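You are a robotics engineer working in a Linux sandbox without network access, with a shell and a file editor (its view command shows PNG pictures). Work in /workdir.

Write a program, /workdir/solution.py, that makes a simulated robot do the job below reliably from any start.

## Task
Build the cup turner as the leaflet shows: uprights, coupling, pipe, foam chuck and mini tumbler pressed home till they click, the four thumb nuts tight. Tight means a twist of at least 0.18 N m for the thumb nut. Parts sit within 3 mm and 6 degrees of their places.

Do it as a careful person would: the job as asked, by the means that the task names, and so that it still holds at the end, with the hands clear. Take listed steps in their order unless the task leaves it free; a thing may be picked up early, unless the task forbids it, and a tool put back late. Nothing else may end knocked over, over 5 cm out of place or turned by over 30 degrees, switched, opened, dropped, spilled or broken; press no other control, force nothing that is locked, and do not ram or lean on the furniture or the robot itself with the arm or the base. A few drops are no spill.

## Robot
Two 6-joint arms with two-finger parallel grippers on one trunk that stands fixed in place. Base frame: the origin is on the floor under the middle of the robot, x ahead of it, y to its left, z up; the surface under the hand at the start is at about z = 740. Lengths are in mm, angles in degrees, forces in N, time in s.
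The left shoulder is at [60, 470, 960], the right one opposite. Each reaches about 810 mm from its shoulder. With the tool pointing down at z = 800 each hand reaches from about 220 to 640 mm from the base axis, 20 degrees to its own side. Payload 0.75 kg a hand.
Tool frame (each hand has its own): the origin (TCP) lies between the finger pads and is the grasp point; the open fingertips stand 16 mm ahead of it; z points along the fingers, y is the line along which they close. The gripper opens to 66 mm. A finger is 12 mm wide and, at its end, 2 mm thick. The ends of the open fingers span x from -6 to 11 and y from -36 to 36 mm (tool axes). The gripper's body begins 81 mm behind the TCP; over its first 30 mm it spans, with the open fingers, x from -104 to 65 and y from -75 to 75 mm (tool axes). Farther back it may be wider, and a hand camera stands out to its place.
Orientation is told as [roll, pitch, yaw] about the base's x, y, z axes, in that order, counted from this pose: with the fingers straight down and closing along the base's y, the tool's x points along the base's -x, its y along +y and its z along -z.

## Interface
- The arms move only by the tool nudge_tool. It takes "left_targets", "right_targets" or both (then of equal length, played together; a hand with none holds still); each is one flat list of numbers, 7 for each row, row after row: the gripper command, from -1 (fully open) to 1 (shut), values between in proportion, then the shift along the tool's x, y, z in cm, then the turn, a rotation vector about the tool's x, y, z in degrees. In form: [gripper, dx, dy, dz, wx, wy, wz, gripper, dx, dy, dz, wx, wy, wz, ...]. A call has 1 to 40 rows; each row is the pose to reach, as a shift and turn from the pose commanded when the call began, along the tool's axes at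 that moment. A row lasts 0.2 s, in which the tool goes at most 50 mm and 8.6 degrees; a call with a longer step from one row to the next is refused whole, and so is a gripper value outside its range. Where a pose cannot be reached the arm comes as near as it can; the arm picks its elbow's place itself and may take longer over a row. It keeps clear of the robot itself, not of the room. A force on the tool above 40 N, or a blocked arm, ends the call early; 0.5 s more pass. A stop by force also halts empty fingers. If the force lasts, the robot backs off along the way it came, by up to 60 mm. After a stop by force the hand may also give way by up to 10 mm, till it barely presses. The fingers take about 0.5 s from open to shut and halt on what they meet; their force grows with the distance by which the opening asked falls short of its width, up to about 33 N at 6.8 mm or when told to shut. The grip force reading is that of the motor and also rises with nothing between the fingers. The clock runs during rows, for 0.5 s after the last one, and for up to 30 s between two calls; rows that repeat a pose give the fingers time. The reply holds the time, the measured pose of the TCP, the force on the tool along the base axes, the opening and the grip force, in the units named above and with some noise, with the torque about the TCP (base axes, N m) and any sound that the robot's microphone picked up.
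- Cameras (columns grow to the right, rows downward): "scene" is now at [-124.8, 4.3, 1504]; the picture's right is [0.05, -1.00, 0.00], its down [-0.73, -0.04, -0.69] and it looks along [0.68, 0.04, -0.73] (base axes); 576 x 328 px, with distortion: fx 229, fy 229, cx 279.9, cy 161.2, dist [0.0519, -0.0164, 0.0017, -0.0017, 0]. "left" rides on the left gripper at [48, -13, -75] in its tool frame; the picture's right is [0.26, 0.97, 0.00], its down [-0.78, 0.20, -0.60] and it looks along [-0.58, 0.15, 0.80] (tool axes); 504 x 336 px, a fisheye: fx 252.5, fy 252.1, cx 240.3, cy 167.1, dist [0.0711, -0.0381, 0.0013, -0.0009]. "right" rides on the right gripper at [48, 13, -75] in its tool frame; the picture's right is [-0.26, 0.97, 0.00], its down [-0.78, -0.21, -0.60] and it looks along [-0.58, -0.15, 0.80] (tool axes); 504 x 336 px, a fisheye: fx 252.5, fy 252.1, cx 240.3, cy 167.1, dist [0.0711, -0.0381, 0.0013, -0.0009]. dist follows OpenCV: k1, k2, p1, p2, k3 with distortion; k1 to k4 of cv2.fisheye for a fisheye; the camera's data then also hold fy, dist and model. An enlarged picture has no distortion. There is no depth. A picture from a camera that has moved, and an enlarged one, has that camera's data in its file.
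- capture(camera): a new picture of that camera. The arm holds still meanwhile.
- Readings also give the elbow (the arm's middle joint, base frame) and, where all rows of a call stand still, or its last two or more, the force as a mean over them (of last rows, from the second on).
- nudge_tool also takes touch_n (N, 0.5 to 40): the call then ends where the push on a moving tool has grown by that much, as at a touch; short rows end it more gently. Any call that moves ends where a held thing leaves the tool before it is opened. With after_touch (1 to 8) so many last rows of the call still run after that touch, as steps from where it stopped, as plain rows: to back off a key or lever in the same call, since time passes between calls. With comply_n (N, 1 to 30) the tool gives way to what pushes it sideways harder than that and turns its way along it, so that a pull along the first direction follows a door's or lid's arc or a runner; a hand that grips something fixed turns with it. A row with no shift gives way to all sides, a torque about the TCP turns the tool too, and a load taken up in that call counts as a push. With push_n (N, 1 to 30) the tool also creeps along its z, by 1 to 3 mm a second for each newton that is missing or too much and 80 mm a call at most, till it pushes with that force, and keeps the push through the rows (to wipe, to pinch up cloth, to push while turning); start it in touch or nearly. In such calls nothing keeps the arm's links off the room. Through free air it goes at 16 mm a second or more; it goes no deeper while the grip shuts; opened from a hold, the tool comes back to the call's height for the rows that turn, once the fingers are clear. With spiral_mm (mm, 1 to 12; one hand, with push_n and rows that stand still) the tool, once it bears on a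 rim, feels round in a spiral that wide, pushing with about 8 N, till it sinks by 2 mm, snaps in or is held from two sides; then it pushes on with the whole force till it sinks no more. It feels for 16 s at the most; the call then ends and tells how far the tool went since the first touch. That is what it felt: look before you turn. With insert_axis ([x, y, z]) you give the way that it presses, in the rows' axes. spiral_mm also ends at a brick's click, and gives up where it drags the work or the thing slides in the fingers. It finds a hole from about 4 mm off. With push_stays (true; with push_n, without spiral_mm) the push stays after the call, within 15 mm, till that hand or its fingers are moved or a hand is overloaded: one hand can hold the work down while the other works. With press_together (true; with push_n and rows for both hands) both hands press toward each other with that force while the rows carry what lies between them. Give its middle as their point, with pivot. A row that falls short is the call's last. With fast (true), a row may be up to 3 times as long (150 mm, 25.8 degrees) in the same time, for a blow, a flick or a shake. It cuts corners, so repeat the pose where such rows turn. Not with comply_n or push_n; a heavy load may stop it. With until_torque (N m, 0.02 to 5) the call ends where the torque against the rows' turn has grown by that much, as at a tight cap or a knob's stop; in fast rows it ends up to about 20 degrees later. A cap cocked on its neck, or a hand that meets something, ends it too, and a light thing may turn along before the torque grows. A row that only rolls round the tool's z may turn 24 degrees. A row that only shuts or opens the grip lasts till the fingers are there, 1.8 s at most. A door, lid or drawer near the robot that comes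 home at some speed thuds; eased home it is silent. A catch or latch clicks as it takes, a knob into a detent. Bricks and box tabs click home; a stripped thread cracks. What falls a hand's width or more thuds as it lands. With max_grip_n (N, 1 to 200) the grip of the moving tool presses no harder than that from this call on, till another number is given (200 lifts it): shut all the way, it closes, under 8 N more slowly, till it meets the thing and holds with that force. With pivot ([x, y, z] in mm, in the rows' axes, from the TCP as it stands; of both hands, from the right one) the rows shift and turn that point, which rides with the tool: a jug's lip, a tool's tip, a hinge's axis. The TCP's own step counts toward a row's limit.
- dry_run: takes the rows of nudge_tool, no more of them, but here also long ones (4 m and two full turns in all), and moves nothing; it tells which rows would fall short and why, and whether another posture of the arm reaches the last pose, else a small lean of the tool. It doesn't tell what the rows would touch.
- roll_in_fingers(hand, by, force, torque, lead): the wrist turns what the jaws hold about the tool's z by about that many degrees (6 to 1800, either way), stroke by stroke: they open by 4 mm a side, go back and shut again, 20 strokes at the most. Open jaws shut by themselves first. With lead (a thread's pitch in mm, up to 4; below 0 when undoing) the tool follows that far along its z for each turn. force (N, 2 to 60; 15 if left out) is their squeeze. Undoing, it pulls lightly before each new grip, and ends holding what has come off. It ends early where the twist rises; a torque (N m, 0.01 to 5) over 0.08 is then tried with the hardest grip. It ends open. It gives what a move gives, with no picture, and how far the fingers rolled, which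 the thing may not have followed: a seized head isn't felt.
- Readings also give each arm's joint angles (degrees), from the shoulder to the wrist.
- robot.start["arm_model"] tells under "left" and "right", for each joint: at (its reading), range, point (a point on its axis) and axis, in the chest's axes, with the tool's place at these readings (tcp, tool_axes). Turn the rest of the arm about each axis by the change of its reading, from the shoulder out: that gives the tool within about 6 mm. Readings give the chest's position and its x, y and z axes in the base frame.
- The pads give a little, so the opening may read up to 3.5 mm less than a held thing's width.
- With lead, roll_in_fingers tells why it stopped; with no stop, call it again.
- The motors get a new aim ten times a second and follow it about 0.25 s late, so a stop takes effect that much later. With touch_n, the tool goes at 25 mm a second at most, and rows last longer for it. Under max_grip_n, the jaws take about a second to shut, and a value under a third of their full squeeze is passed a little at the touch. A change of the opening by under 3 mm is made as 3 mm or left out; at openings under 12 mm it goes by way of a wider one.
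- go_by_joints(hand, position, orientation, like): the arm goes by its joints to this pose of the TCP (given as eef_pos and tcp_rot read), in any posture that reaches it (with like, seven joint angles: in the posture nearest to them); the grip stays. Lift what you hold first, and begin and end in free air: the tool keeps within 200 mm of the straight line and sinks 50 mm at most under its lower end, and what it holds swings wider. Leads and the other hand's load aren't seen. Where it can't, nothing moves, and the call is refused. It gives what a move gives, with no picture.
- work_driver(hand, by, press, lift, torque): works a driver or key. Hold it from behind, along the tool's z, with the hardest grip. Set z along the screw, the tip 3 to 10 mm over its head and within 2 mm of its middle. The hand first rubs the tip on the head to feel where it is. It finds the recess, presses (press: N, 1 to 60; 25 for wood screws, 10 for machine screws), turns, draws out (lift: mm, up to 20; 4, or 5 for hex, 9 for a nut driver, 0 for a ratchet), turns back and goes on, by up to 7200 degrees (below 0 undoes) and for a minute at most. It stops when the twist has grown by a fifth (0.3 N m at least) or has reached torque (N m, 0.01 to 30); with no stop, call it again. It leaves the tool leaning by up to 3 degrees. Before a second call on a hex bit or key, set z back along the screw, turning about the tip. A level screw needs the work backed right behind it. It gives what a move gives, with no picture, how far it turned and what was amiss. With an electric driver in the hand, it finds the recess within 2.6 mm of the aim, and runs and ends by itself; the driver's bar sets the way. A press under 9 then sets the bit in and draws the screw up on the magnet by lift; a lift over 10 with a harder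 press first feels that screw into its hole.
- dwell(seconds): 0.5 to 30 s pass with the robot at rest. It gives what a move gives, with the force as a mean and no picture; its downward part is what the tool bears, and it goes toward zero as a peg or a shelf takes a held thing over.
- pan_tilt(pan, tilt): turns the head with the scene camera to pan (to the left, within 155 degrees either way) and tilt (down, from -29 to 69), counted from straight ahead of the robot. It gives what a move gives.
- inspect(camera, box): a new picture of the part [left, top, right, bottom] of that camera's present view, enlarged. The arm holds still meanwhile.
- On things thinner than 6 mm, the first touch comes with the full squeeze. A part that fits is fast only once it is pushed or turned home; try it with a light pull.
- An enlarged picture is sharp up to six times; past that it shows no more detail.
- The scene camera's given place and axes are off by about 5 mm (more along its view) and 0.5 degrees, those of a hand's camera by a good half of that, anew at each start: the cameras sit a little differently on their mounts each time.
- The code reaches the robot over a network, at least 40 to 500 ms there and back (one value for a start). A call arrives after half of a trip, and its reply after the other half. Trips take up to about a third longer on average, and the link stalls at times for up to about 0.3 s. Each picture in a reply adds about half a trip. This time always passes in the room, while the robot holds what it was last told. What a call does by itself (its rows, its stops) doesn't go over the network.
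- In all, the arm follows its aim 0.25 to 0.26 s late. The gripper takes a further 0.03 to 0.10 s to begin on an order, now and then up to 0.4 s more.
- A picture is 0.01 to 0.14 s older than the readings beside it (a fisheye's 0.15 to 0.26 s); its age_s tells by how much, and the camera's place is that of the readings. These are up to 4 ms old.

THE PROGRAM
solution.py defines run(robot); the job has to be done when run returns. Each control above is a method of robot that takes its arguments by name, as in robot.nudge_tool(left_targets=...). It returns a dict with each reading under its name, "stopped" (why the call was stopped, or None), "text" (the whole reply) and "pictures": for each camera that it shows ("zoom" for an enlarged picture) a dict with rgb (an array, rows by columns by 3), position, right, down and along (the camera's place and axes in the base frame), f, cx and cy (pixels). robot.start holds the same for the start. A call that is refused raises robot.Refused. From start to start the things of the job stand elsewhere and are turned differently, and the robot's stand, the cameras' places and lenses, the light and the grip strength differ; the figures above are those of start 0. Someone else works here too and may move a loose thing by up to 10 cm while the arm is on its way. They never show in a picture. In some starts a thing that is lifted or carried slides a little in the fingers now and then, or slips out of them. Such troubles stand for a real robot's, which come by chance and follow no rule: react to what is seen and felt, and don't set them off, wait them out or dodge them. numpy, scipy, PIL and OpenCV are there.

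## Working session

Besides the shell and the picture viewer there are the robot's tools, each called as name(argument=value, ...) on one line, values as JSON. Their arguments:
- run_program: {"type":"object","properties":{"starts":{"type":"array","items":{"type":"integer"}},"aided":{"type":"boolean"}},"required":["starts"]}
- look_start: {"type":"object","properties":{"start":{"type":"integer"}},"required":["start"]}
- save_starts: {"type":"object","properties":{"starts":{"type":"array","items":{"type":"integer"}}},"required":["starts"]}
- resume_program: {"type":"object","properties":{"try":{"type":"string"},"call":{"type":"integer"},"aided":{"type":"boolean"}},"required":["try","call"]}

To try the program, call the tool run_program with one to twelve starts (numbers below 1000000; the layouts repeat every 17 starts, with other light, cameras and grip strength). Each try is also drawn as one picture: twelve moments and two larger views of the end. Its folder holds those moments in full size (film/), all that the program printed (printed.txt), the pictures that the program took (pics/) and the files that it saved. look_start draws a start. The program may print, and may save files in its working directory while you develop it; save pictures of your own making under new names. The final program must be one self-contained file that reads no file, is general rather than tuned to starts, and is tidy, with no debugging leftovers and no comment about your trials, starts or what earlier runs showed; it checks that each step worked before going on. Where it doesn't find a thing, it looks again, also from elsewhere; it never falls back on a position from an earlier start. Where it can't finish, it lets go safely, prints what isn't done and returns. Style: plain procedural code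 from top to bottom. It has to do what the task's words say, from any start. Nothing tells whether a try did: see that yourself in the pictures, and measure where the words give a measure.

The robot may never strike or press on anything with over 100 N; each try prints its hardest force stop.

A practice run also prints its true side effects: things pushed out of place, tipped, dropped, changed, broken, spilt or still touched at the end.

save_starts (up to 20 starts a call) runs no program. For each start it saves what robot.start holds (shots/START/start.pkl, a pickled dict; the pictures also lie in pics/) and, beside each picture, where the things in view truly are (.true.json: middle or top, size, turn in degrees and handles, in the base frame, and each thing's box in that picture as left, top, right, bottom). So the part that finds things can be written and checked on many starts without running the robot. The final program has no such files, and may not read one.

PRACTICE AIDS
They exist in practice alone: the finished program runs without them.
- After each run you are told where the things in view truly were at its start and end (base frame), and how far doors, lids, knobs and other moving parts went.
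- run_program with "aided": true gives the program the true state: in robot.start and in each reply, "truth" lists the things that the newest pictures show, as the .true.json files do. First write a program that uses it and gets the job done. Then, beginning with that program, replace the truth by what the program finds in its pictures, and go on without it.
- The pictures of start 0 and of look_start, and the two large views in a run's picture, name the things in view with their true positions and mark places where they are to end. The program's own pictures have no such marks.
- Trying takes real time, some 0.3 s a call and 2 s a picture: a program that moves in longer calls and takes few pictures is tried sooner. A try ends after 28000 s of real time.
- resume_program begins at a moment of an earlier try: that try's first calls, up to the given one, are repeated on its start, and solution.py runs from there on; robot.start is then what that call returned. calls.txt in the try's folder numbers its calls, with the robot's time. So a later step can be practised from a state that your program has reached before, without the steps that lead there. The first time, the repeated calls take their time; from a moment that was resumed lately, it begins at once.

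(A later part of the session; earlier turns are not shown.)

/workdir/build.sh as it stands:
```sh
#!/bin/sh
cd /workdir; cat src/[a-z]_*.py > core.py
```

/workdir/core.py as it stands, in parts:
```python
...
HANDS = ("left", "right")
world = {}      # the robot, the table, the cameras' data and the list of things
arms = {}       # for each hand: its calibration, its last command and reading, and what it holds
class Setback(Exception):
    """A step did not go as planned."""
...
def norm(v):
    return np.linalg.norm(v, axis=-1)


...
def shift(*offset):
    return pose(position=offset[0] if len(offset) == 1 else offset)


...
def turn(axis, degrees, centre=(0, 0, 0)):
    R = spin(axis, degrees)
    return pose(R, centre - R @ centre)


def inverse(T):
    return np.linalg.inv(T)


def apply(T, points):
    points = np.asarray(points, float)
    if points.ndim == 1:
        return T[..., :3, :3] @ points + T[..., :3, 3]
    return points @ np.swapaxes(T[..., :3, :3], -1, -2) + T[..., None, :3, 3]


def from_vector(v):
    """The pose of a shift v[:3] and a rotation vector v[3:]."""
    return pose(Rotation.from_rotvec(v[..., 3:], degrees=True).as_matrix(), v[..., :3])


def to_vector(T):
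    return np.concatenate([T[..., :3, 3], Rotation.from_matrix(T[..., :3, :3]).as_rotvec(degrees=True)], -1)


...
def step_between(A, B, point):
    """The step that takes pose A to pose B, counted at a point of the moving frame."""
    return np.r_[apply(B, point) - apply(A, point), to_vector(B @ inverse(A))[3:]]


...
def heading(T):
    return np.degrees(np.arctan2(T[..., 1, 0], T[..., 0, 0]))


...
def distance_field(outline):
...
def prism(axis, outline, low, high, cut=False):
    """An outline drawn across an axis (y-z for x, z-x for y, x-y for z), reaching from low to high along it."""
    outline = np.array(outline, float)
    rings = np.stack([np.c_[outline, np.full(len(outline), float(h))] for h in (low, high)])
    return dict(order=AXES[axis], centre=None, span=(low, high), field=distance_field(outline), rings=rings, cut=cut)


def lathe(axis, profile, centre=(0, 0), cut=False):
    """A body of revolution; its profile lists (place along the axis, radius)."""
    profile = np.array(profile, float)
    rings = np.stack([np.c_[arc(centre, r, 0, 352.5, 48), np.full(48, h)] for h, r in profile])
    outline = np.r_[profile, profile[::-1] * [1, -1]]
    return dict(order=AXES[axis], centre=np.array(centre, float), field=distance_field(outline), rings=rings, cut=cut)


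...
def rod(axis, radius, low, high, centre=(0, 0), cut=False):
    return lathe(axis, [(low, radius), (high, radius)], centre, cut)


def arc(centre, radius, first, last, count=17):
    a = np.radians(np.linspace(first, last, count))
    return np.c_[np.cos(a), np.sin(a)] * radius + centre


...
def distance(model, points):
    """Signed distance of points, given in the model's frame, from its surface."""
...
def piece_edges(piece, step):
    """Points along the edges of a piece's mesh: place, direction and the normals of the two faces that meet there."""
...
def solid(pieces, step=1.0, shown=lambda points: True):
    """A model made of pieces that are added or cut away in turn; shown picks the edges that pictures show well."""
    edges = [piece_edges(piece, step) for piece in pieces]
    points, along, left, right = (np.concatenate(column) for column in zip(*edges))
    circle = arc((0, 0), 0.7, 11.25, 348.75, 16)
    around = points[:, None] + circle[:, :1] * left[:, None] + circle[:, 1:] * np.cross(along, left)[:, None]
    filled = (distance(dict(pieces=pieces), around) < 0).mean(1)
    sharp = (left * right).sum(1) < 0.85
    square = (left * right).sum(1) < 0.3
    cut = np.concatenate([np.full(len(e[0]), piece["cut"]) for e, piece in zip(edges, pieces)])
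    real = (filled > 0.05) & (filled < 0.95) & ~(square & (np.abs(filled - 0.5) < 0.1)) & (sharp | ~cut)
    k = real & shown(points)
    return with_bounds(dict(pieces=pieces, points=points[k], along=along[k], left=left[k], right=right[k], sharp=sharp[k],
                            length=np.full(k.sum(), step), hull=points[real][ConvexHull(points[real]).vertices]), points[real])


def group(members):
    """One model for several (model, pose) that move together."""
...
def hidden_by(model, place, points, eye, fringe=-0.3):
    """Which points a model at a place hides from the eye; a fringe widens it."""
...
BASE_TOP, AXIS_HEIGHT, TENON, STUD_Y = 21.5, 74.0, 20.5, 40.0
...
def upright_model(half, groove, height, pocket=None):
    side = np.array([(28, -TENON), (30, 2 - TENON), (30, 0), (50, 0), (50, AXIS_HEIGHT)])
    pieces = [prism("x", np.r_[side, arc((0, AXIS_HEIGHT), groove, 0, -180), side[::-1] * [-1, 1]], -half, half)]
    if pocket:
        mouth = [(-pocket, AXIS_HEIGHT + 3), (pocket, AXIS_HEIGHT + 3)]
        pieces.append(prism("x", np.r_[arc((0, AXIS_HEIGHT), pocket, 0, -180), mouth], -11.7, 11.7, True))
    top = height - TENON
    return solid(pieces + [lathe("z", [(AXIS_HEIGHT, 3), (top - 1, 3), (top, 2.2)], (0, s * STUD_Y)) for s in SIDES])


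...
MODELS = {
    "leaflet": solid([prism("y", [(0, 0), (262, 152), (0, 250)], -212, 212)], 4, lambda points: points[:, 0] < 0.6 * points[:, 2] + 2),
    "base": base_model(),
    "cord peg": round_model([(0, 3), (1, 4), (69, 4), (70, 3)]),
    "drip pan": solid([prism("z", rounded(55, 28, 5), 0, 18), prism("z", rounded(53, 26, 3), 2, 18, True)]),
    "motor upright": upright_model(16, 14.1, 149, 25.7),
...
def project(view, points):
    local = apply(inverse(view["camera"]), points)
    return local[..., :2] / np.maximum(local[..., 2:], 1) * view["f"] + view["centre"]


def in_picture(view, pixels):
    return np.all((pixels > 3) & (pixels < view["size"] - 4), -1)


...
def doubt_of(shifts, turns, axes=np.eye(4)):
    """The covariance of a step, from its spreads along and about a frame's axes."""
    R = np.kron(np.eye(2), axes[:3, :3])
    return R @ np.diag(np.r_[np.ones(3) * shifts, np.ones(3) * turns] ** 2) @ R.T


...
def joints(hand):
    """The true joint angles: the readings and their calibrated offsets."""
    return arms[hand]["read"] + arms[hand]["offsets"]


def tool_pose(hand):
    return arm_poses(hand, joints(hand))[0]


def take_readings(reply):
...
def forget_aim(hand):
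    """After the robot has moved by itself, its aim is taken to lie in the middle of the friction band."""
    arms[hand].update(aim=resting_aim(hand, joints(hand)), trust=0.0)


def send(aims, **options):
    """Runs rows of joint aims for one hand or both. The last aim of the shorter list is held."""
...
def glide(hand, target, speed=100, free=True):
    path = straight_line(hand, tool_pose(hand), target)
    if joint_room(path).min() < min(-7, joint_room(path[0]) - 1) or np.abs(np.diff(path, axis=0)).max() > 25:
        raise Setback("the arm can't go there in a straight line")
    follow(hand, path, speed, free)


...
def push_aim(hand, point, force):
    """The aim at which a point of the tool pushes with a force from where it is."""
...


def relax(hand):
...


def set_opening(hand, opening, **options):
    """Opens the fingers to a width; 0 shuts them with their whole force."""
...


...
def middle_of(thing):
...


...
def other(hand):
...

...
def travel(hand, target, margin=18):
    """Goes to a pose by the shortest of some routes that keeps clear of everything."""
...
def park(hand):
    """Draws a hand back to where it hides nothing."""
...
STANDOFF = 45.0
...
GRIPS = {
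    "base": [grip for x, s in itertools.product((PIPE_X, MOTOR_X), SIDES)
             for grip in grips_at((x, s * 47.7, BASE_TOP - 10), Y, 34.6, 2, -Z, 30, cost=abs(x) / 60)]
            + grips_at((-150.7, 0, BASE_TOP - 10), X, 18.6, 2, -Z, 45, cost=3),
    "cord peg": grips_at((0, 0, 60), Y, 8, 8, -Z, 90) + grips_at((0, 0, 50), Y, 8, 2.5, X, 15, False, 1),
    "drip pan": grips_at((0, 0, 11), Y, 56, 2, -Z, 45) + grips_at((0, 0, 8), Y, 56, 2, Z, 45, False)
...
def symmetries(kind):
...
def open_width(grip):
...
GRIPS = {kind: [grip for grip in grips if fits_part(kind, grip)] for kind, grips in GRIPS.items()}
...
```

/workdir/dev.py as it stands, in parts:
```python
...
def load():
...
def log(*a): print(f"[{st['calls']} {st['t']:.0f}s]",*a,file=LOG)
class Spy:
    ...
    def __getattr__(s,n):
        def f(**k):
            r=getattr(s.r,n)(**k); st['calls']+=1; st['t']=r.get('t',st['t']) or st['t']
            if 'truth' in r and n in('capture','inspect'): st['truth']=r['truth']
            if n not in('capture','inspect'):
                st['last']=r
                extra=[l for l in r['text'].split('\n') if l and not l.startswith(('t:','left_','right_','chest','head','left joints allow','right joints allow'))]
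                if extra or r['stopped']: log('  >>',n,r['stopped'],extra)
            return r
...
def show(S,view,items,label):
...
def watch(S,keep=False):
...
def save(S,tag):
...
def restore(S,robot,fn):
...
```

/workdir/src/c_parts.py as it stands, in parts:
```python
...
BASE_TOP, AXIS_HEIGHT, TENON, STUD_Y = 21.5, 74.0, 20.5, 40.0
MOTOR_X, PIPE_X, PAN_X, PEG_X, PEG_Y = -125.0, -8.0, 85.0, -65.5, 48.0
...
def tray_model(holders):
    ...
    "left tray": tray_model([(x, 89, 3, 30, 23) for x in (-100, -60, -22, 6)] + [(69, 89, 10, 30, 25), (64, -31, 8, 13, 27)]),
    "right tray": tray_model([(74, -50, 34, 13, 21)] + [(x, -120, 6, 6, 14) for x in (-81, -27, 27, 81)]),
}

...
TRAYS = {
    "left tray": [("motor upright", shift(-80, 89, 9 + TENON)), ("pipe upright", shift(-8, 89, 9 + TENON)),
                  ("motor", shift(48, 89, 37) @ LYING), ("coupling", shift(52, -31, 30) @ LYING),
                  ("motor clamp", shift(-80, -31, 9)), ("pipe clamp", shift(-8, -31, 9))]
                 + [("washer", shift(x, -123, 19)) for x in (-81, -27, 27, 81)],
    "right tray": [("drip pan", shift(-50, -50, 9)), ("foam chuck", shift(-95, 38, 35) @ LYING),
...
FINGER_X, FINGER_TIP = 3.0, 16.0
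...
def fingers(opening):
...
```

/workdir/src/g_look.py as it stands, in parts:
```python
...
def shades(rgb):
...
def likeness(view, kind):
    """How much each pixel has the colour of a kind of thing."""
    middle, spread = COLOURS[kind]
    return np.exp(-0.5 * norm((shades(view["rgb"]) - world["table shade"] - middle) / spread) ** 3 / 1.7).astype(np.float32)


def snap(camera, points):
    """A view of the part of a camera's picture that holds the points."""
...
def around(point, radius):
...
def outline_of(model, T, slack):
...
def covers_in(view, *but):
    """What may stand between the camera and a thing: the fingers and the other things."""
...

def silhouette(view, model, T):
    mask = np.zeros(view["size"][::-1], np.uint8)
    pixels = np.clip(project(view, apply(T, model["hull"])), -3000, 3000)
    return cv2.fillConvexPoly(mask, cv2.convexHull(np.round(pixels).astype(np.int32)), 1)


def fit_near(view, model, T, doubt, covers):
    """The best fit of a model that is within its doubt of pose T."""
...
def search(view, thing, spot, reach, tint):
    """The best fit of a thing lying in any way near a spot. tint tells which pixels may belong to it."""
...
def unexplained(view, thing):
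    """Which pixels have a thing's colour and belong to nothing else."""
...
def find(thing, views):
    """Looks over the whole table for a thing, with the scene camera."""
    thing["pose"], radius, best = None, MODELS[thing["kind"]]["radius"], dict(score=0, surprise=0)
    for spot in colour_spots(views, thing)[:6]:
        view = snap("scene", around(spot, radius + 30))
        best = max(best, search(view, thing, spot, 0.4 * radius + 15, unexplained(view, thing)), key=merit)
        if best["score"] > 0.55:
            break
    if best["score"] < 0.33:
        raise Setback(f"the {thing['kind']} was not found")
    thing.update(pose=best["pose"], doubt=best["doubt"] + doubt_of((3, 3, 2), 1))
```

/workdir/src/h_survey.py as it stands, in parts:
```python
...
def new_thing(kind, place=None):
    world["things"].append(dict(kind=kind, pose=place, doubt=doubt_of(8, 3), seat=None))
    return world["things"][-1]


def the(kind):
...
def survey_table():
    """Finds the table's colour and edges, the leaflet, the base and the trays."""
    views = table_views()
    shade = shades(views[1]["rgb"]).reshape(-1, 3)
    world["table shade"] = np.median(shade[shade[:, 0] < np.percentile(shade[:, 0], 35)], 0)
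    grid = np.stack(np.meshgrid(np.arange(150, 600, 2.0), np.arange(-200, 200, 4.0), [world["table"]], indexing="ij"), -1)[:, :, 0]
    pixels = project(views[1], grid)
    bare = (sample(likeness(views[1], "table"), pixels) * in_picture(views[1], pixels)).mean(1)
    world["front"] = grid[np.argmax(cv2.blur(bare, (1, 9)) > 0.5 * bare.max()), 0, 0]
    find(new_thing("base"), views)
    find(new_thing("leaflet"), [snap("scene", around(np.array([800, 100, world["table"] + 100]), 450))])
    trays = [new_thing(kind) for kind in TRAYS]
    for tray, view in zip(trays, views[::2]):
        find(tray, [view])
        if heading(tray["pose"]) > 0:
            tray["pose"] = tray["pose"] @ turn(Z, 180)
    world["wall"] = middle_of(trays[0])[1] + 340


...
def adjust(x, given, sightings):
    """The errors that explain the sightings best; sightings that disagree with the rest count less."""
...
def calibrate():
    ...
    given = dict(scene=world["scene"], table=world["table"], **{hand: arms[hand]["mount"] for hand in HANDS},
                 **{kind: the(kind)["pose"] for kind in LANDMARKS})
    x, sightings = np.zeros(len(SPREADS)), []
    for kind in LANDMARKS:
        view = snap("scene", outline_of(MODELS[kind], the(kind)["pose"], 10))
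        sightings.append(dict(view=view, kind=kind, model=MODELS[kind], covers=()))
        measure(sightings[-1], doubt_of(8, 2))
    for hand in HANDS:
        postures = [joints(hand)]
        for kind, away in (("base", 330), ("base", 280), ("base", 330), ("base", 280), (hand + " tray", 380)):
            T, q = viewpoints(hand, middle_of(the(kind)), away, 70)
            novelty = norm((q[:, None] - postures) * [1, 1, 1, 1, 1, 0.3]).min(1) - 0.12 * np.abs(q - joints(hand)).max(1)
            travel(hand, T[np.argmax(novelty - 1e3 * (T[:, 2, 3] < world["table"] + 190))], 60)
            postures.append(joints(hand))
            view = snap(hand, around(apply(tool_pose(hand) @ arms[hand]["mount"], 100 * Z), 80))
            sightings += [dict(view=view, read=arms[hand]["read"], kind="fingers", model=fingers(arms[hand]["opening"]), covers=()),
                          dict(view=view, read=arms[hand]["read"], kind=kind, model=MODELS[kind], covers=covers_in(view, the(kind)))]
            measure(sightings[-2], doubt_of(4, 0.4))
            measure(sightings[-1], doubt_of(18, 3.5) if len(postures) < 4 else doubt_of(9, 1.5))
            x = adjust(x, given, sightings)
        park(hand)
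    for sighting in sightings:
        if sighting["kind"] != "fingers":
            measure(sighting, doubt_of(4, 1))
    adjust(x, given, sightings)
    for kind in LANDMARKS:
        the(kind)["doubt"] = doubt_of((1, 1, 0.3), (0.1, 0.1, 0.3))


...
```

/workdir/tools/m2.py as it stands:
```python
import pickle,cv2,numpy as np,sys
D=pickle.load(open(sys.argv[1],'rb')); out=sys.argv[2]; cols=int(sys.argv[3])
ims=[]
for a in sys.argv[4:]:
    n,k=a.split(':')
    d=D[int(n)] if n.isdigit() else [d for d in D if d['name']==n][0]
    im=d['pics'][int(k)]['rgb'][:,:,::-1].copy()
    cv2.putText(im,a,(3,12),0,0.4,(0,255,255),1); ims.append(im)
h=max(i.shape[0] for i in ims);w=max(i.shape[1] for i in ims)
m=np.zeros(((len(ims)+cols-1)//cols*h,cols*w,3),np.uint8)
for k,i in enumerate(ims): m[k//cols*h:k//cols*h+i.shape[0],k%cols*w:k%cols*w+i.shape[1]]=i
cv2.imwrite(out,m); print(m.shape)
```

```bash
cd /workdir; python3 - <<'E'
s=open('src/b_solids.py').read()
s=s.replace('''def lathe(axis, profile, centre=(0, 0), cut=False):''','''def lathe(axis, profile, centre=(0, 0)):''')
s=s.replace('''field=distance_field(outline), rings=rings, cut=cut)


def wedge''','''field=distance_field(outline), rings=rings, cut=False)


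def wedge''')
s=s.replace('''    return lathe(axis, [(low, radius), (high, radius)], centre, cut)''','''    return prism(axis, arc(centre, radius, 0, 352.5, 48), low, high, cut)''')
s=s.replace('''    edges = [piece_edges(piece, step) for piece in pieces]
''','''    for piece in pieces:
        if piece["cut"]:
            beyond = (piece["rings"] + [[-0.5 * Z], [0.5 * Z]])[..., np.argsort(piece["order"])]
            mouths = np.median(distance(dict(pieces=pieces[:1]), beyond), 1) > 0
            piece["span"] = piece["span"] + mouths * np.array([-30, 30])
    edges = [piece_edges(piece, step) for piece in pieces]
''')
open('src/b_solids.py','w').write(s)
s=open('src/c_parts.py').read()
s=s.replace("(-pocket, AXIS_HEIGHT + 3), (pocket, AXIS_HEIGHT + 3)","(-pocket, AXIS_HEIGHT + 20), (pocket, AXIS_HEIGHT + 20)")
open('src/c_parts.py','w').write(s)
E
./build.sh; python3 - <<'E'
import core as S; print({k:(len(v),sum(g['firm'] for g in v)) for k,v in S.GRIPS.items()}); print({k:[p['span'] for p in m['pieces'] if p['cut']] for k,m in S.MODELS.items()})
E
python3 tools/m2.py runs/008_start0/data.pkl /tmp/m0.png 4 20:0 21:0 23:0 12:0 29:0 32:0 35:0 38:0 39:0 41:0 9:0 33:0; python3 tools/mont.py /tmp/m.png 1 0.9 /tmp/m0.png
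```

```text
{'base': (18, 18), 'cord peg': (32, 26), 'drip pan': (54, 14), 'motor upright': (58, 6), 'pipe upright': (70, 14), 'motor': (62, 14), 'motor clamp': (130, 18), 'pipe clamp': (142, 18), 'washer': (8, 8), 'thumb nut': (50, 2), 'coupling': (76, 28), 'pipe': (39, 39), 'foam chuck': (62, 14), 'tumbler': (124, 28)}
{'leaflet': [], 'base': [array([-30. ,  51.5]), array([-30. ,  51.5]), array([ 4. , 51.5]), array([ 4. , 51.5])], 'cord peg': [], 'drip pan': [array([ 2, 48])], 'motor upright': [array([-11.7,  11.7])], 'pipe upright': [], 'motor': [], 'motor clamp': [array([-30,  66]), array([-30,  66])], 'pipe clamp': [array([-30,  52]), array([-30,  52])], 'washer': [array([-30,  33])], 'thumb nut': [array([-30,  46])], 'coupling': [array([-30,  14])], 'pipe': [array([-30, 216])], 'foam chuck': [array([-30,  36])], 'tumbler': [array([-30,  76])], 'left tray': [], 'right tray': []}
(1512, 2016, 3)
```

View /tmp/m.png

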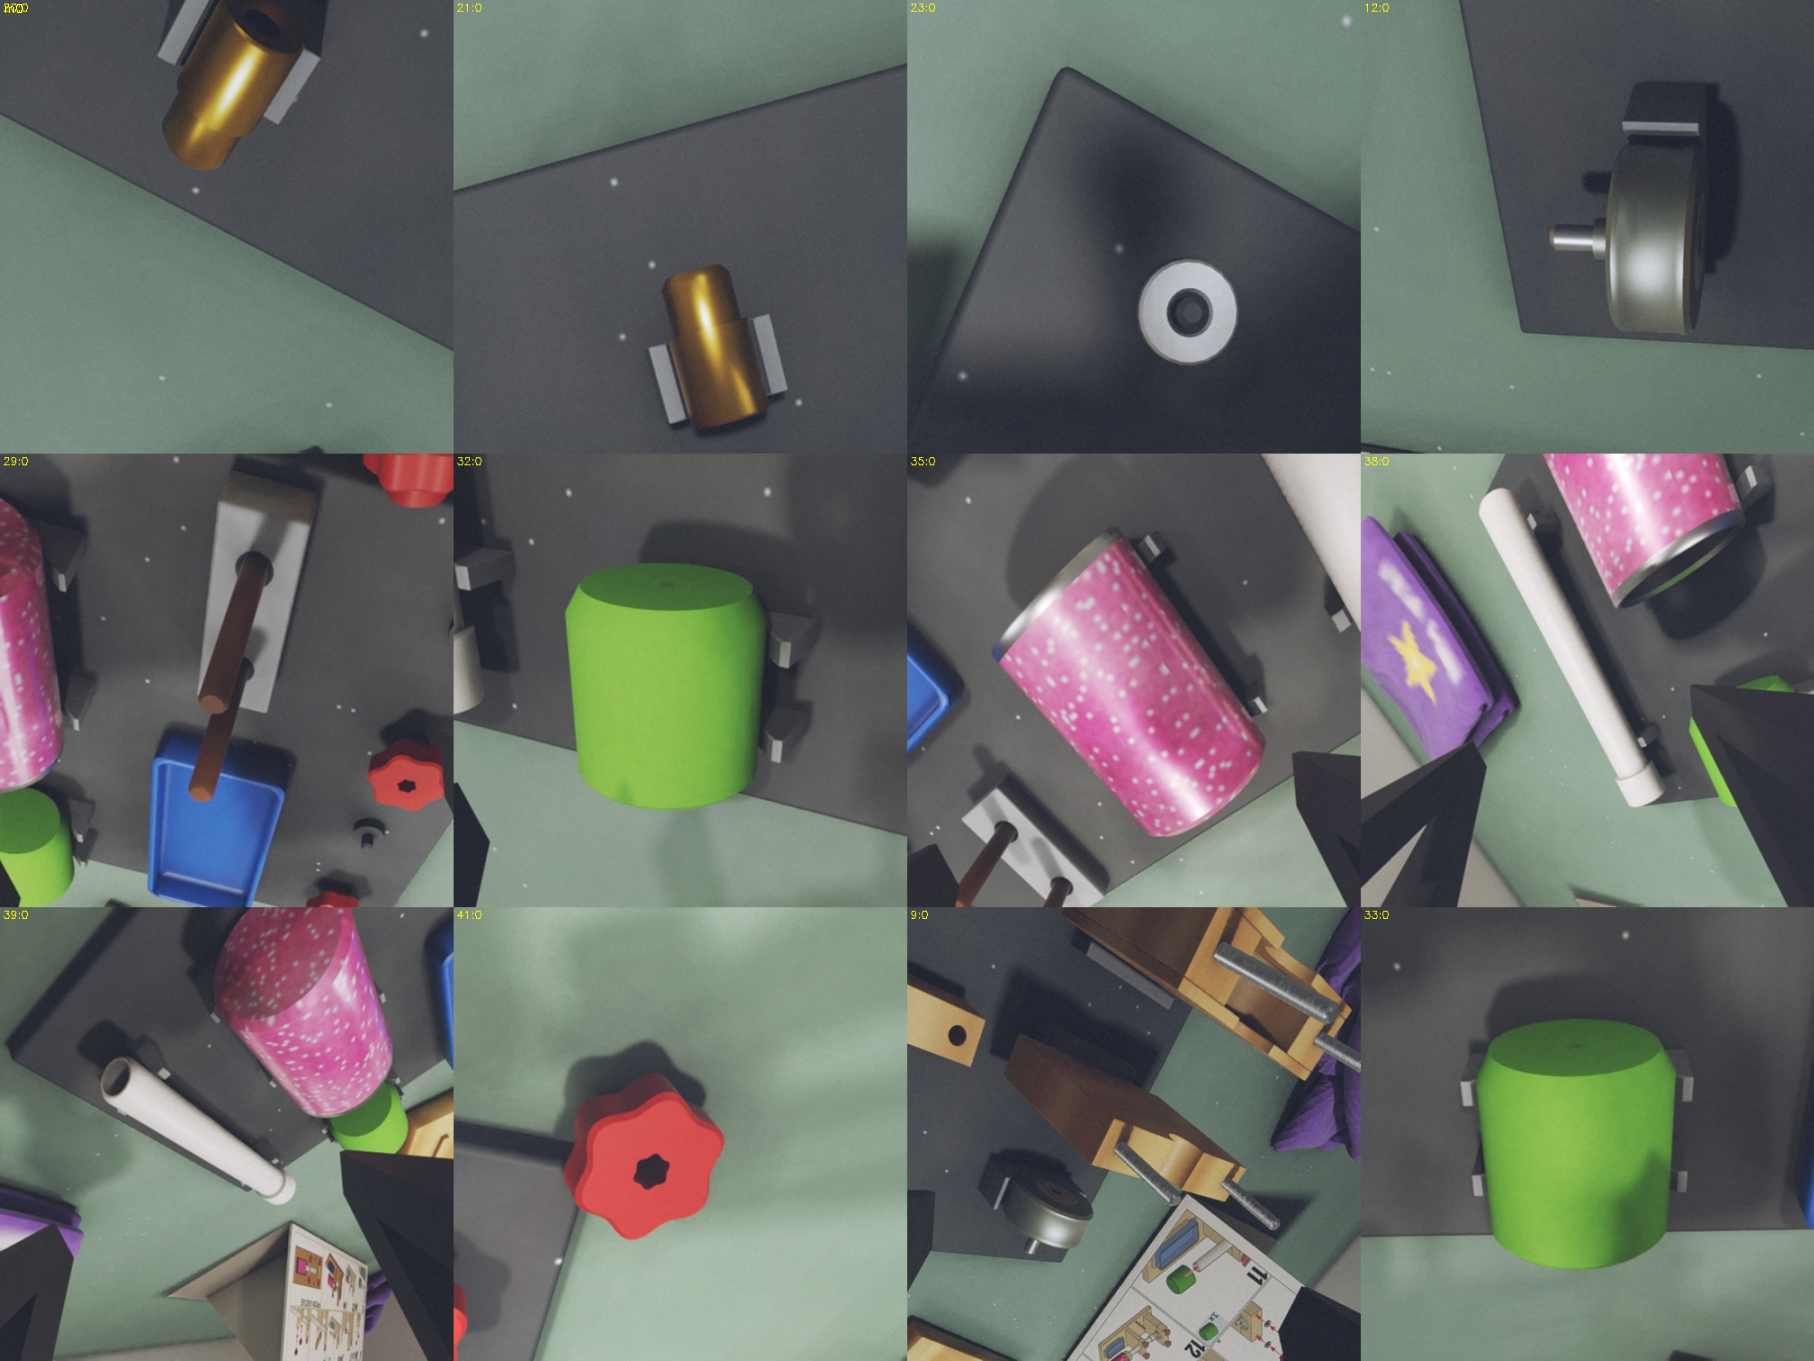

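```bash
cd /workdir; python3 - <<'E'
s=open('src/c_parts.py').read()
s=s.replace('''    "right tray": tray_model([(74, -50, 34, 13, 21)] + [(x, -120, 6, 6, 14) for x in (-81, -27, 27, 81)]),''','''    "right tray": tray_model([(74, -50, 34, 13, 21)] + [(x, -120, 6, 6, 14) for x in (-81, -27, 27, 81)]
                             + [(x, 38, 3, 28, 26) for x in (-86, -62, 18, 77)] + [(x, 116, 3, 15, 27) for x in (-65, 63)]),''')
open('src/c_parts.py','w').write(s)
s=open('src/g_look.py').read()
s=s.replace('world["table shade"] - middle','world["table shade"][view["name"]] - middle')
s=s.replace('''def silhouette(''','''def shade_around(view, thing):
    """The table's shades in a ring round a thing."""
    ring = apply(thing["pose"], np.c_[arc((0, 0), 1, 0, 357, 120) * (MODELS[thing["kind"]]["high"][:2] * 1.2 + 30), np.zeros(120)])
    for model, place, _ in covers_in(view):
        ring = ring[~hidden_by(model, place, ring, view["camera"][:3, 3], 2)]
    pixels = project(view, ring)
    column, row = pixels[in_picture(view, pixels)].astype(int).T
    return shades(view["rgb"][row, column])


def silhouette(''')
open('src/g_look.py','w').write(s)
s=open('src/h_survey.py').read()
s=s.replace('''    world["table shade"] = np.median(shade[shade[:, 0] < np.percentile(shade[:, 0], 35)], 0)''','''    world["table shade"] = dict(scene=np.median(shade[shade[:, 0] < np.percentile(shade[:, 0], 35)], 0))''')
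s=s.replace('''        postures = [joints(hand)]
''','''        postures, bare = [joints(hand)], []
''').replace('''            x = adjust(x, given, sightings)
        park(hand)''','''            x = adjust(x, given, sightings)
            bare.append(shade_around(view, the(kind)))
        world["table shade"][hand] = np.median(np.vstack(bare), 0)
        park(hand)''')
s=s.replace('dict(kind=kind, pose=place, doubt=doubt_of(8, 3), seat=None)','dict(kind=kind, pose=place, doubt=doubt_of(8, 3), sure=True)')
open('src/h_survey.py','w').write(s)
s=open('src/g_look.py').read()
s=s.replace('''doubt=best["doubt"] + doubt_of((3, 3, 2), 1))''','''doubt=best["doubt"] + doubt_of((3, 3, 2), 1), sure=False)''')
open('src/g_look.py','w').write(s)
E
cat > src/j_handle.py <<'E'


# ---------------------------------------------------------------- handling things

class Lost(Setback):
    """A thing is not where it was thought to be."""


def level(T):
    return shift(*T[:2, 3], world["table"]) @ turn(Z, heading(T))


def mounted():
    return [thing for thing in world["things"] if "on base" in thing]


def set_base(T):
    the("base")["pose"] = T
    for thing in mounted():
        thing["pose"] = T @ thing["on base"]


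def look_at_base(camera, points, doubt=2.0):
    """Fits the base and all that is on it in a picture of some points; tells how well it fitted."""
    model = group([(MODELS["base"], np.eye(4))] + [(MODELS[thing["kind"]], thing["on base"]) for thing in mounted()])
    view, T = snap(camera, points), level(the("base")["pose"])
    for spread in (doubt, 4 * doubt):
        fit = fit_near(view, model, T, doubt_of((spread, spread, 1.5), (0.4, 0.4, spread / 2.5)), covers_in(view, the("base"), *mounted()))
        if fit["score"] > 0.42:
            set_base(fit["pose"])
            return
    raise Lost("the base is not where it was", the("base"))


def look_at(hand, thing):
    """Tells from the hand's camera how a loose thing lies."""
    model, middle = MODELS[thing["kind"]], middle_of(thing)
    view = snap(hand, outline_of(model, thing["pose"], 12))
    fit = fit_near(view, model, thing["pose"], thing["doubt"] + doubt_of((2.5, 2.5, 1.5), 1), covers_in(view, thing))
    if "stopover" not in thing and (fit["score"] < 0.45 or not thing["sure"]):
        fit = max(fit, search(view, thing, middle, 15, unexplained(view, thing)), key=merit)
    if fit["score"] < 0.33:
        raise Lost(f"the {thing['kind']} is not where it was", thing)
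    thing.update(pose=fit["pose"], doubt=fit["doubt"], sure=True)


def look_in_hand(hand):
    """Tells how the held thing sits in the fingers."""
    thing, tool = arms[hand]["held"], tool_pose(hand)
    model = MODELS[thing["kind"]]
    view = snap(hand, outline_of(model, thing["pose"], 6))
    pinch = np.cross(apply(tool, [FINGER_X, 0, FINGER_TIP - 4]) - middle_of(thing), tool[:3, 1])
    swing = np.r_[np.radians(pinch), tool[:3, 1]]
    for slip in (1, 4):
        doubt = doubt_of((1.2 * slip, 0.3, 1.2 * slip), (0.8, 0.3, 0.8), tool) + np.outer(swing, swing) * (2.5 * slip) ** 2
        fit = fit_near(view, model, thing["pose"], doubt, covers_in(view, thing))
        if fit["score"] > 0.45:
            break
    if fit["score"] > 0.3:
        thing.update({"pose": fit["pose"], "in hand": inverse(tool) @ fit["pose"]})
    return fit["score"]


def check_hold(hand):
    thing = arms[hand]["held"]
    if arms[hand]["opening"] < min(thing["grip"]["width"] / 2, thing["grip"]["width"] - 4):
        arms[hand]["held"] = None
        raise Lost(f"the {thing['kind']} slipped out", thing)


def let_go(hand):
    """Opens the fingers a little and draws them back."""
    width, arms[hand]["held"] = arms[hand]["opening"], None
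    set_opening(hand, min(width + 11, 66))
    glide(hand, tool_pose(hand) @ shift(0, 0, -STANDOFF), 80)


def take(hand, thing, grip, tool):
    """Looks at a thing from just before a grip and takes it. Where it lies other than thought, it is only looked at."""
    G = inverse(thing["pose"]) @ tool
    arms[hand]["grip"] = 1 - open_width(grip) / 33
    travel(hand, tool @ shift(0, 0, -STANDOFF))
    look_at(hand, thing)
    tools = thing["pose"] @ symmetries(thing["kind"]) @ G
    steps = np.array([step_between(tool, T, np.zeros(3)) for T in tools])
    best = np.argmin(norm(steps))
    if norm(steps[best, :3]) > 12 or norm(steps[best, 3:]) > 14:
        return
    tool, tip = tools[best], np.array([FINGER_X, 0, FINGER_TIP])
    settle(hand, tool @ shift(0, 0, -18), tip, tool[:3, 2], 1.5, 3)
    glide(hand, tool, 50)
    settle(hand, tool, tip, tool[:3, 2], 1.0, 1.0)
    miss = to_vector(inverse(tool_pose(hand)) @ tool)
    set_opening(hand, 0)
    if not -8 < arms[hand]["opening"] - grip["width"] < 4 or arms[hand]["opening"] < grip["width"] / 2:
        set_opening(hand, open_width(grip))
        glide(hand, tool @ shift(0, 0, -STANDOFF))
        thing["sure"] = False
        raise Setback(f"the fingers missed the {thing['kind']}")
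    thing.update({"grip": grip, "in hand": from_vector(miss * [1, 0, 1, 0, 1, 0]) @ inverse(tool) @ thing["pose"]})
    arms[hand]["held"] = thing
    if thing.pop("stopover", None):
        let_go(other(hand))
    elif thing["kind"] != "base":
        glide(hand, shift(25 * Z) @ tool_pose(hand), 50)
        check_hold(hand)


def set_down(hand, place, tool):
    """Brings the held thing to a stopover: holds it out for the other hand, or stands it on the ground."""
    thing = arms[hand]["held"]
    goal = tool @ thing["in hand"]
    travel(hand, shift(place["way out"]) @ tool)
    check_hold(hand)
    look_in_hand(hand)
    if "divide" in place:
        thing.update(stopover=dict(place, pose=thing["pose"]), doubt=doubt_of(2, 1))
        return
    tool = goal @ inverse(thing["in hand"])
    settle(hand, shift(4 * Z) @ tool, apply(thing["in hand"], MODELS[thing["kind"]]["middle"]), Z, 1.5, 1.2)
    glide(hand, shift(-Z) @ tool, 20, False)
    let_go(hand)
    thing.update(doubt=doubt_of((1.5, 1.5, 0.5), 3))


def bring(thing, seat):
    """Gets a thing into a hand with a grip that fits its seat; gives the hand and its pose at the seat."""
    for _ in range(14):
        hand, grip, place, tool = plan(thing, seat)
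        if "stopover" not in thing:
            make_room(hand)
        if place is seat:
            return hand, tool
        if arms[hand]["held"] is thing:
            set_down(hand, place, tool)
        else:
            take(hand, thing, grip, tool)
    raise Setback(f"the {thing['kind']} could not be brought to its place")


def make_room(hand):
    if not arms[other(hand)]["held"]:
        park(other(hand))
E
./build.sh
cat >> dev.py <<'E'
def use(S,g): g.update({k:v for k,v in vars(S).items() if not k.startswith('__')})
def note(S,h,tag,*a):
    A=S.arms[h]; r=st['last']; log(tag,'tcp',S.tool_pose(h)[:3,3],'F',A['force'],'M',np.round(r[h+'_wrist_torque'],2).tolist(),'w',A['opening'],'g',A['squeeze'],*a)
def trace(S):
    pl,se,tr=S.plan,S.settle,S.travel
    def plan(th,seat):
        t=time.process_time(); r=pl(th,seat); h,g,p,T=r
        log('PLAN',th['kind'],h,'w',g['width'],'firm' if g['firm'] else '','seat' if p is seat else 'air' if 'divide' in p else 'stop' if 'cost' in p else 'here','tcp',T[:3,3],'z',T[:3,2].round(2).tolist(),'x',T[:3,0].round(2).tolist(),'%.1fs'%(time.process_time()-t)); return r
    def settle(h,T,p,*a):
        n=st['calls']; se(h,T,p,*a); log('  settle',st['calls']-n,S.step_between(T,S.tool_pose(h),p))
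    S.plan,S.settle=plan,settle
E
sed -i "s/'left joints allow','right joints allow'))\]/'left joints allow','right joints allow','stops so far'))]/" dev.py
cat > solution.py <<'E'
import sys; sys.path.insert(0,'/workdir')
import dev,pickle; from dev import log,np
def run(robot):
    S=dev.load(); dev.watch(S); dev.trace(S); robot=dev.Spy(robot); dev.restore(S,robot,'/workdir/runs/014_start0/state_moved.pkl'); dev.use(S,globals())
    world['table shade']=dict.fromkeys(('scene','left','right'),world['table shade'])
    for t in world['things']: t['sure']=True
    the('coupling')['pose']=the('left tray')['pose']@TRAYS['left tray'][3][1]
    for kind,x in (('motor upright',MOTOR_X),('pipe upright',PIPE_X)):
        th=the(kind); rel=shift(x,0,BASE_TOP)
        seat={'pose':the('base')['pose']@rel,'way out':35*Z,'hands':HANDS}
        h,tool=bring(th,seat); dev.note(S,h,'held')
        rel=inverse(the('base')['pose'])@tool@th['in hand']
        travel(h,shift(35*Z)@tool); look_in_hand(h); look_at_base(h,around(apply(the('base')['pose'],[x,0,20]),130))
        goal=the('base')['pose']@rel; tool=goal@inverse(th['in hand']); lead=apply(th['in hand'],[0,0,-TENON])
        settle(h,shift((TENON+2.5)*Z)@tool,lead,Z,.4,1)
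        v=snap('scene',around(apply(the('base')['pose'],[x,0,30]),60)); dev.show(S,v,[],'scene')
        left=lambda:step_between(goal,th['pose'],np.array([0,0,-TENON]))
        for k in range(12):
            b=left()[2]; glide(h,shift(max(b-5,-2)*Z)@tool,25,False); dev.note(S,h,'in',left())
            if b-left()[2]<1.5: break
        v=snap('scene',around(apply(the('base')['pose'],[x,0,30]),60)); dev.show(S,v,[],'scene')
        if left()[2]>12:
            relax(h); r=take_readings(robot.nudge_tool(**{h+'_targets':[1,0,0,0,0,0,0]*3},push_n=25,spiral_mm=4)); dev.note(S,h,'spiral',left()); forget_aim(h)
        else:
            for F in (6,10,14,18,22,26,30):
                send({h:[push_aim(h,lead,-F*Z)]*3}); dev.note(S,h,f'push{F}',left())
            relax(h); dev.note(S,h,'relaxed',left())
        look_in_hand(h); log(left())
        let_go(h); th['on base']=rel; look_at_base(h,around(apply(the('base')['pose'],[x,0,60]),130))
    park(h); dev.save(S,'uprights')
E
```

```text
(no output)
```

resume_program(try="runs/014_start0", call=126)

```text
start 0: the program crashed; ended at 326 s after 25 calls; force stops 1, the hardest at 40 N; side effects: none; picture: runs/015_start0/film.png
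truly, at the start (base frame, mm): turner base middle [481.0, 73.0, 753.0], turned -114.0 degrees; motor clamp middle [390.0, 530.0, 764.0], turned -31.0 degrees; thick washer middle [308.0, 497.0, 760.0], turned 91.0 degrees; thick washer middle [309.0, 443.0, 760.0], turned 91.0 degrees; pipe clamp middle [401.0, 426.0, 760.0], turned -89.0 degrees; thick washer middle [310.0, 389.0, 760.0], turned 91.0 degrees; thick washer middle [311.0, 335.0, 760.0], turned 91.0 degrees; gear motor middle [523.0, 351.0, 777.0], turned -180.0 degrees; drip pan middle [406.0, -212.0, 758.0], turned -95.0 degrees; cord peg middle [396.0, -317.0, 786.0], turned 85.0 degrees; cord peg middle [393.0, -353.0, 786.0], turned 85.0 degrees; motor upright middle [520.0, 500.0, 823.0], turned -89.0 degrees; thumb nut middle [340.0, -174.0, 762.0], turned 85.0 degrees; thumb nut middle [306.0, -130.0, 749.0], turned 86.0 degrees; pipe upright middle [521.0, 428.0, 816.0], turned -89.0 degrees; thumb nut middle [330.0, -282.0, 762.0], turned 85.0 degrees
truly, at the end (base frame, mm): turner base middle [328.0, 99.0, 753.0], turned -90.0 degrees; motor clamp middle [390.0, 530.0, 764.0], turned -31.0 degrees; thick washer middle [308.0, 497.0, 760.0], turned 91.0 degrees; thick washer middle [309.0, 443.0, 760.0], turned 91.0 degrees; pipe clamp middle [401.0, 426.0, 760.0], turned -89.0 degrees; thick washer middle [310.0, 389.0, 760.0], turned 91.0 degrees; thick washer middle [311.0, 335.0, 760.0], turned 91.0 degrees; gear motor middle [523.0, 351.0, 777.0], turned -180.0 degrees; drip pan middle [406.0, -212.0, 758.0], turned -95.0 degrees; cord peg middle [396.0, -317.0, 786.0], turned 85.0 degrees; cord peg middle [393.0, -353.0, 786.0], turned 85.0 degrees; motor upright middle [337.0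, 224.0, 829.0], turned -90.0 degrees; thumb nut middle [340.0, -174.0, 762.0], turned 85.0 degrees; thumb nut middle [306.0, -130.0, 749.0], turned 86.0 degrees; pipe upright middle [521.0, 428.0, 816.0], turned -89.0 degrees; thumb nut middle [330.0, -282.0, 762.0], turned 85.0 degrees
Traceback (most recent call last):
  File "solution.py", line 29, in run
    let_go(h); th['on base']=rel; look_at_base(h,around(apply(the('base')['pose'],[x,0,60]),130))
                                  ~~~~~~~~~~~~^^^^^^^^^^^^^^^^^^^^^^^^^^^^^^^^^^^^^^^^^^^^^^^^^^^
  File "/workdir/runs/015_start0/core_used.py", line 1367, in look_at_base
    raise Lost("the base is not where it was", the("base"))
core.Lost: ('the base is not where it was', {'kind': 'base', 'pose': array([[ -0. ,   1. ,   0. , 328.5],
       [ -1. ,  -0. ,   0. ,  97.4],
       [  0. ,  -0. ,   1. , 740.9],
       [  0. ,   0. ,   0. ,   1. ]]), 'doubt': array([[ 9.8,  0.1, -1.2,  0.1, -0.1,  0.1],
       [ 0.1,  9.1, -0.2,  0. , -0. ,  0. ],
       [-1.2, -0.2,  5.6, -0.1,  0.2, -0.1],
       [ 0.1,  0. , -0.1,  1. , -0. ,  0. ],
       [-0.1, -0. ,  0.2, -0. ,  1.1, -0. ],
       [ 0.1,  0. , -0.1,  0. , -0. ,  1. ]]), 'seat': None, 'sure': True})
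```

```bash
cd /workdir/runs/015_start0; cat log.txt | cut -c1-260
```

```text
[126 0s] PLAN motor upright left w 32 firm here tcp [523.8 503.1 834. ] z [0.0, -0.0, -1.0] x [-1.0, -0.02, -0.0] 0.2s
[128 268s]   #1 motor upright left sc 0.46 su 6 n385 [-3.  -2.   3.3  0.3  0.9  0.2]
[130 273s]   settle 2 [-0.4  1.  -0.6  0.   0.   0.1]
[131 275s]   settle 0 [-0.8  0.  -0.2 -0.2  0.2 -0.1]
[133 279s] PLAN motor upright left w 32 firm seat tcp [331.2 222.  826.3] z [-0.01, 0.01, -1.0] x [-1.0, -0.0, 0.01] 0.2s
[133 279s] held tcp [519.7 500.6 863.6] F [ 0.6 -0.1 -0.4] M [0.02, 0.11, 0.02] w 31.4 g 32.9
[135 284s]   #2 motor upright left sc 0.35 su 6 n368 [-1.5  0.2 -0.2 -0.2 -5.2  0.1]
[135 284s]   #3 motor upright left sc 0.36 su 2 n361 [-1.1  0.2  0.6 -0.3 -8.9  0.3]
[136 284s]   #4 group left sc 0.90 su 2 n107 [-0.2  0.   1.7 -0.3  0.3 -0.1]
[141 295s]   settle 5 [ 0.3 -0.3  0.4  0.2 -0.2  0.3]
[143 298s] in tcp [335.5 222.5 847. ] F [-0.8 -0.1 -1.7] M [-0.03, 0.03, 0.0] w 31.4 g 33.3 [ 2.2 -0.4 21.6 -0.3 -0.3  0.1]
[144 300s] in tcp [336.5 222.2 846.5] F [0.7 0.1 3.4] M [0.04, 0.07, 0.0] w 31.4 g 32.5 [ 3.7 -0.9 21.1 -0.4 -0.7 -0.2]
[147 320s]   >> nudge_tool None ['the left tool went since the first touch: [4.7, -1.8, -4.4]']
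[147 320s] spiral tcp [343.6 219.8 841.4] F [0.4 0.9 9.4] M [0.23, 0.2, 0.01] w 31.4 g 32.9 [10.5 -2.  16.   0.6 -0.5  1. ]
[148 320s]   #7 motor upright left sc 0.24 su 2 n363 [ 0.6 -0.2 -0.5  1.   1.2  0.2]
[148 320s]   #8 motor upright left sc 0.27 su 2 n355 [-0.5 -0.1  2.7 -0.1 12.8 -0.2]
[148 320s] [10.5 -2.  16.   0.6 -0.5  1. ]
[151 325s]   #9 group left sc 0.39 su 1 n428 [-0.4  0.   1.2 -0.   0.1  0.2]
[151 325s]   #10 group left sc 0.39 su 1 n428 [-0.4  0.   1.1 -0.   0.   0.2]
```

```bash
cd /workdir/runs/015_start0/ov; python3 ../../../tools/mont.py /tmp/m.png 4 0.9 001.jpg 002.jpg 003.jpg 004.jpg 005.jpg 006.jpg 008.jpg 009.jpg
```

```text
(no output)
```

View /tmp/m.png

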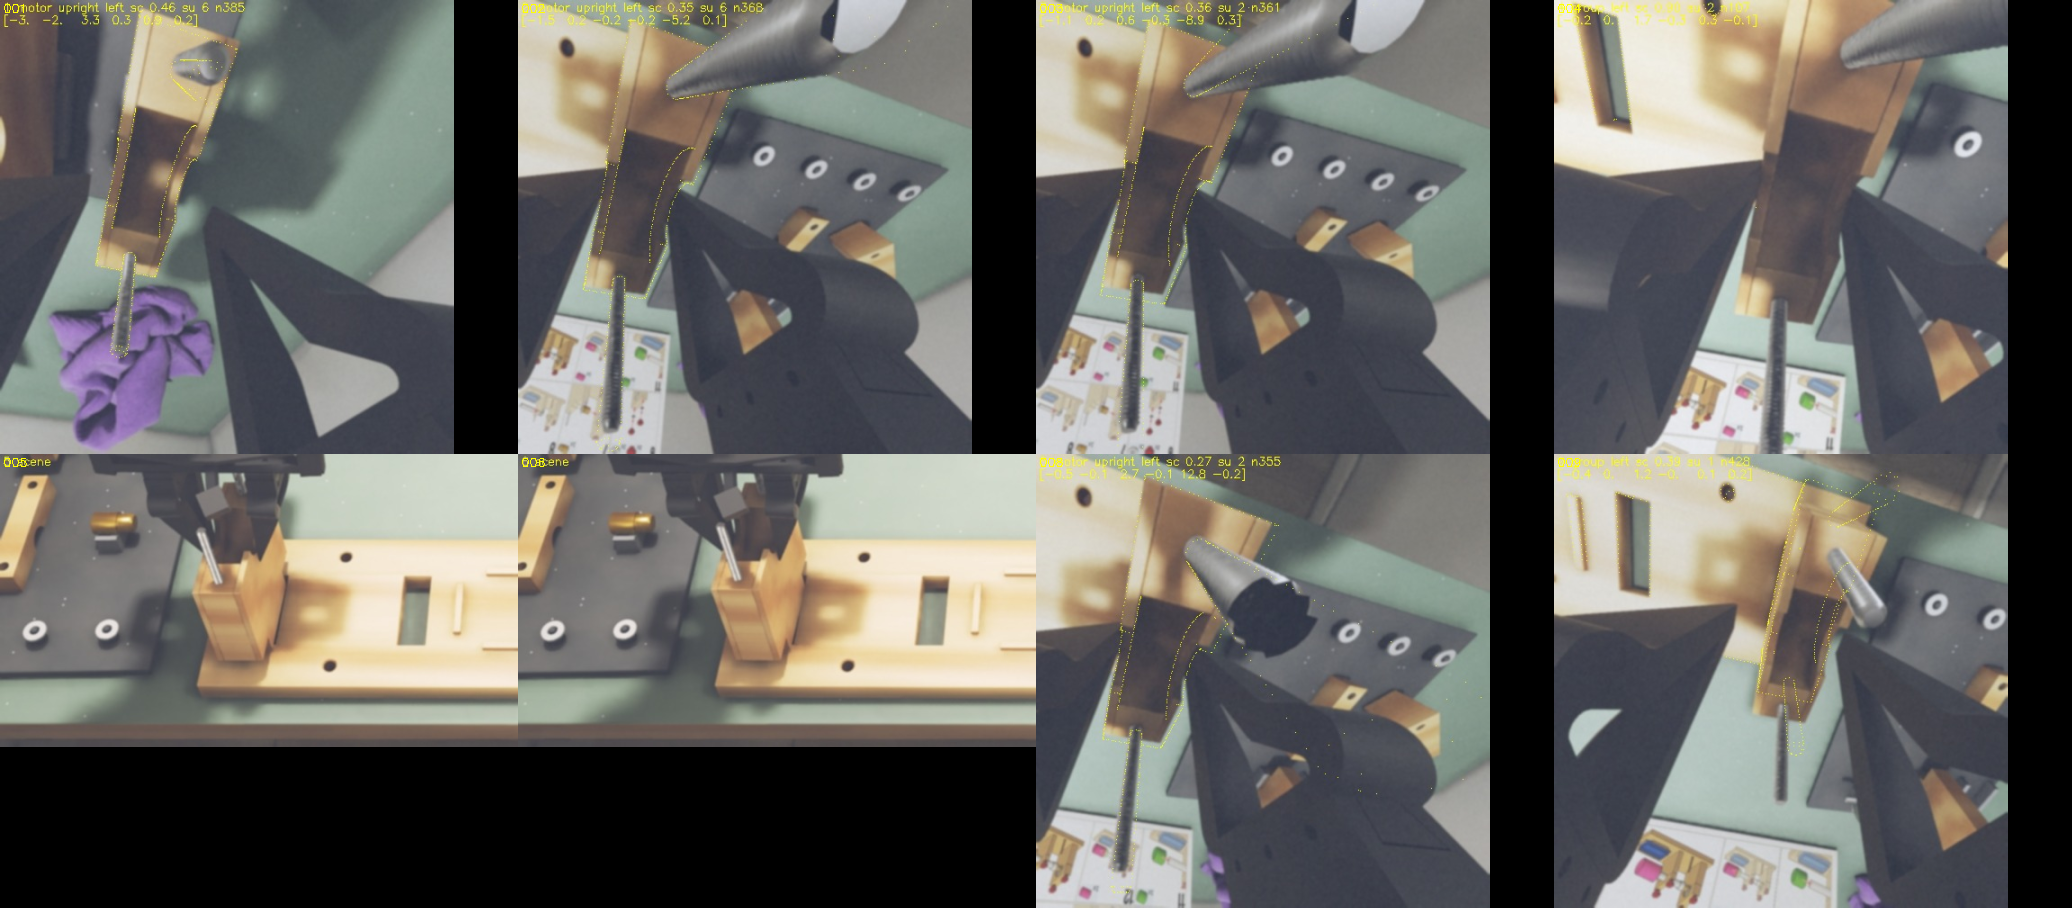

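```bash
cd /workdir
python3 - <<'E'
import pickle,cv2,numpy as np
ims=[]
for s,i in ((0,5),(0,6),(0,7),(14,5),(14,7),(8,4),(8,6),(0,9),(0,10),(15,8),(0,15),(14,16)):
    d=pickle.load(open(f'runs/008_start{s}/data.pkl','rb'))[i]
    im=(255*(d['pics'][0]['rgb'][:,:,::-1]/255.)**.7).astype(np.uint8).copy(); cv2.putText(im,f'{s}:{i}',(3,12),0,.4,(0,255,255),1); ims.append(im)
cv2.imwrite('/tmp/m.png',np.vstack([np.hstack(ims[k:k+4]) for k in (0,4,8)]))
E
```

```text
(no output)
```

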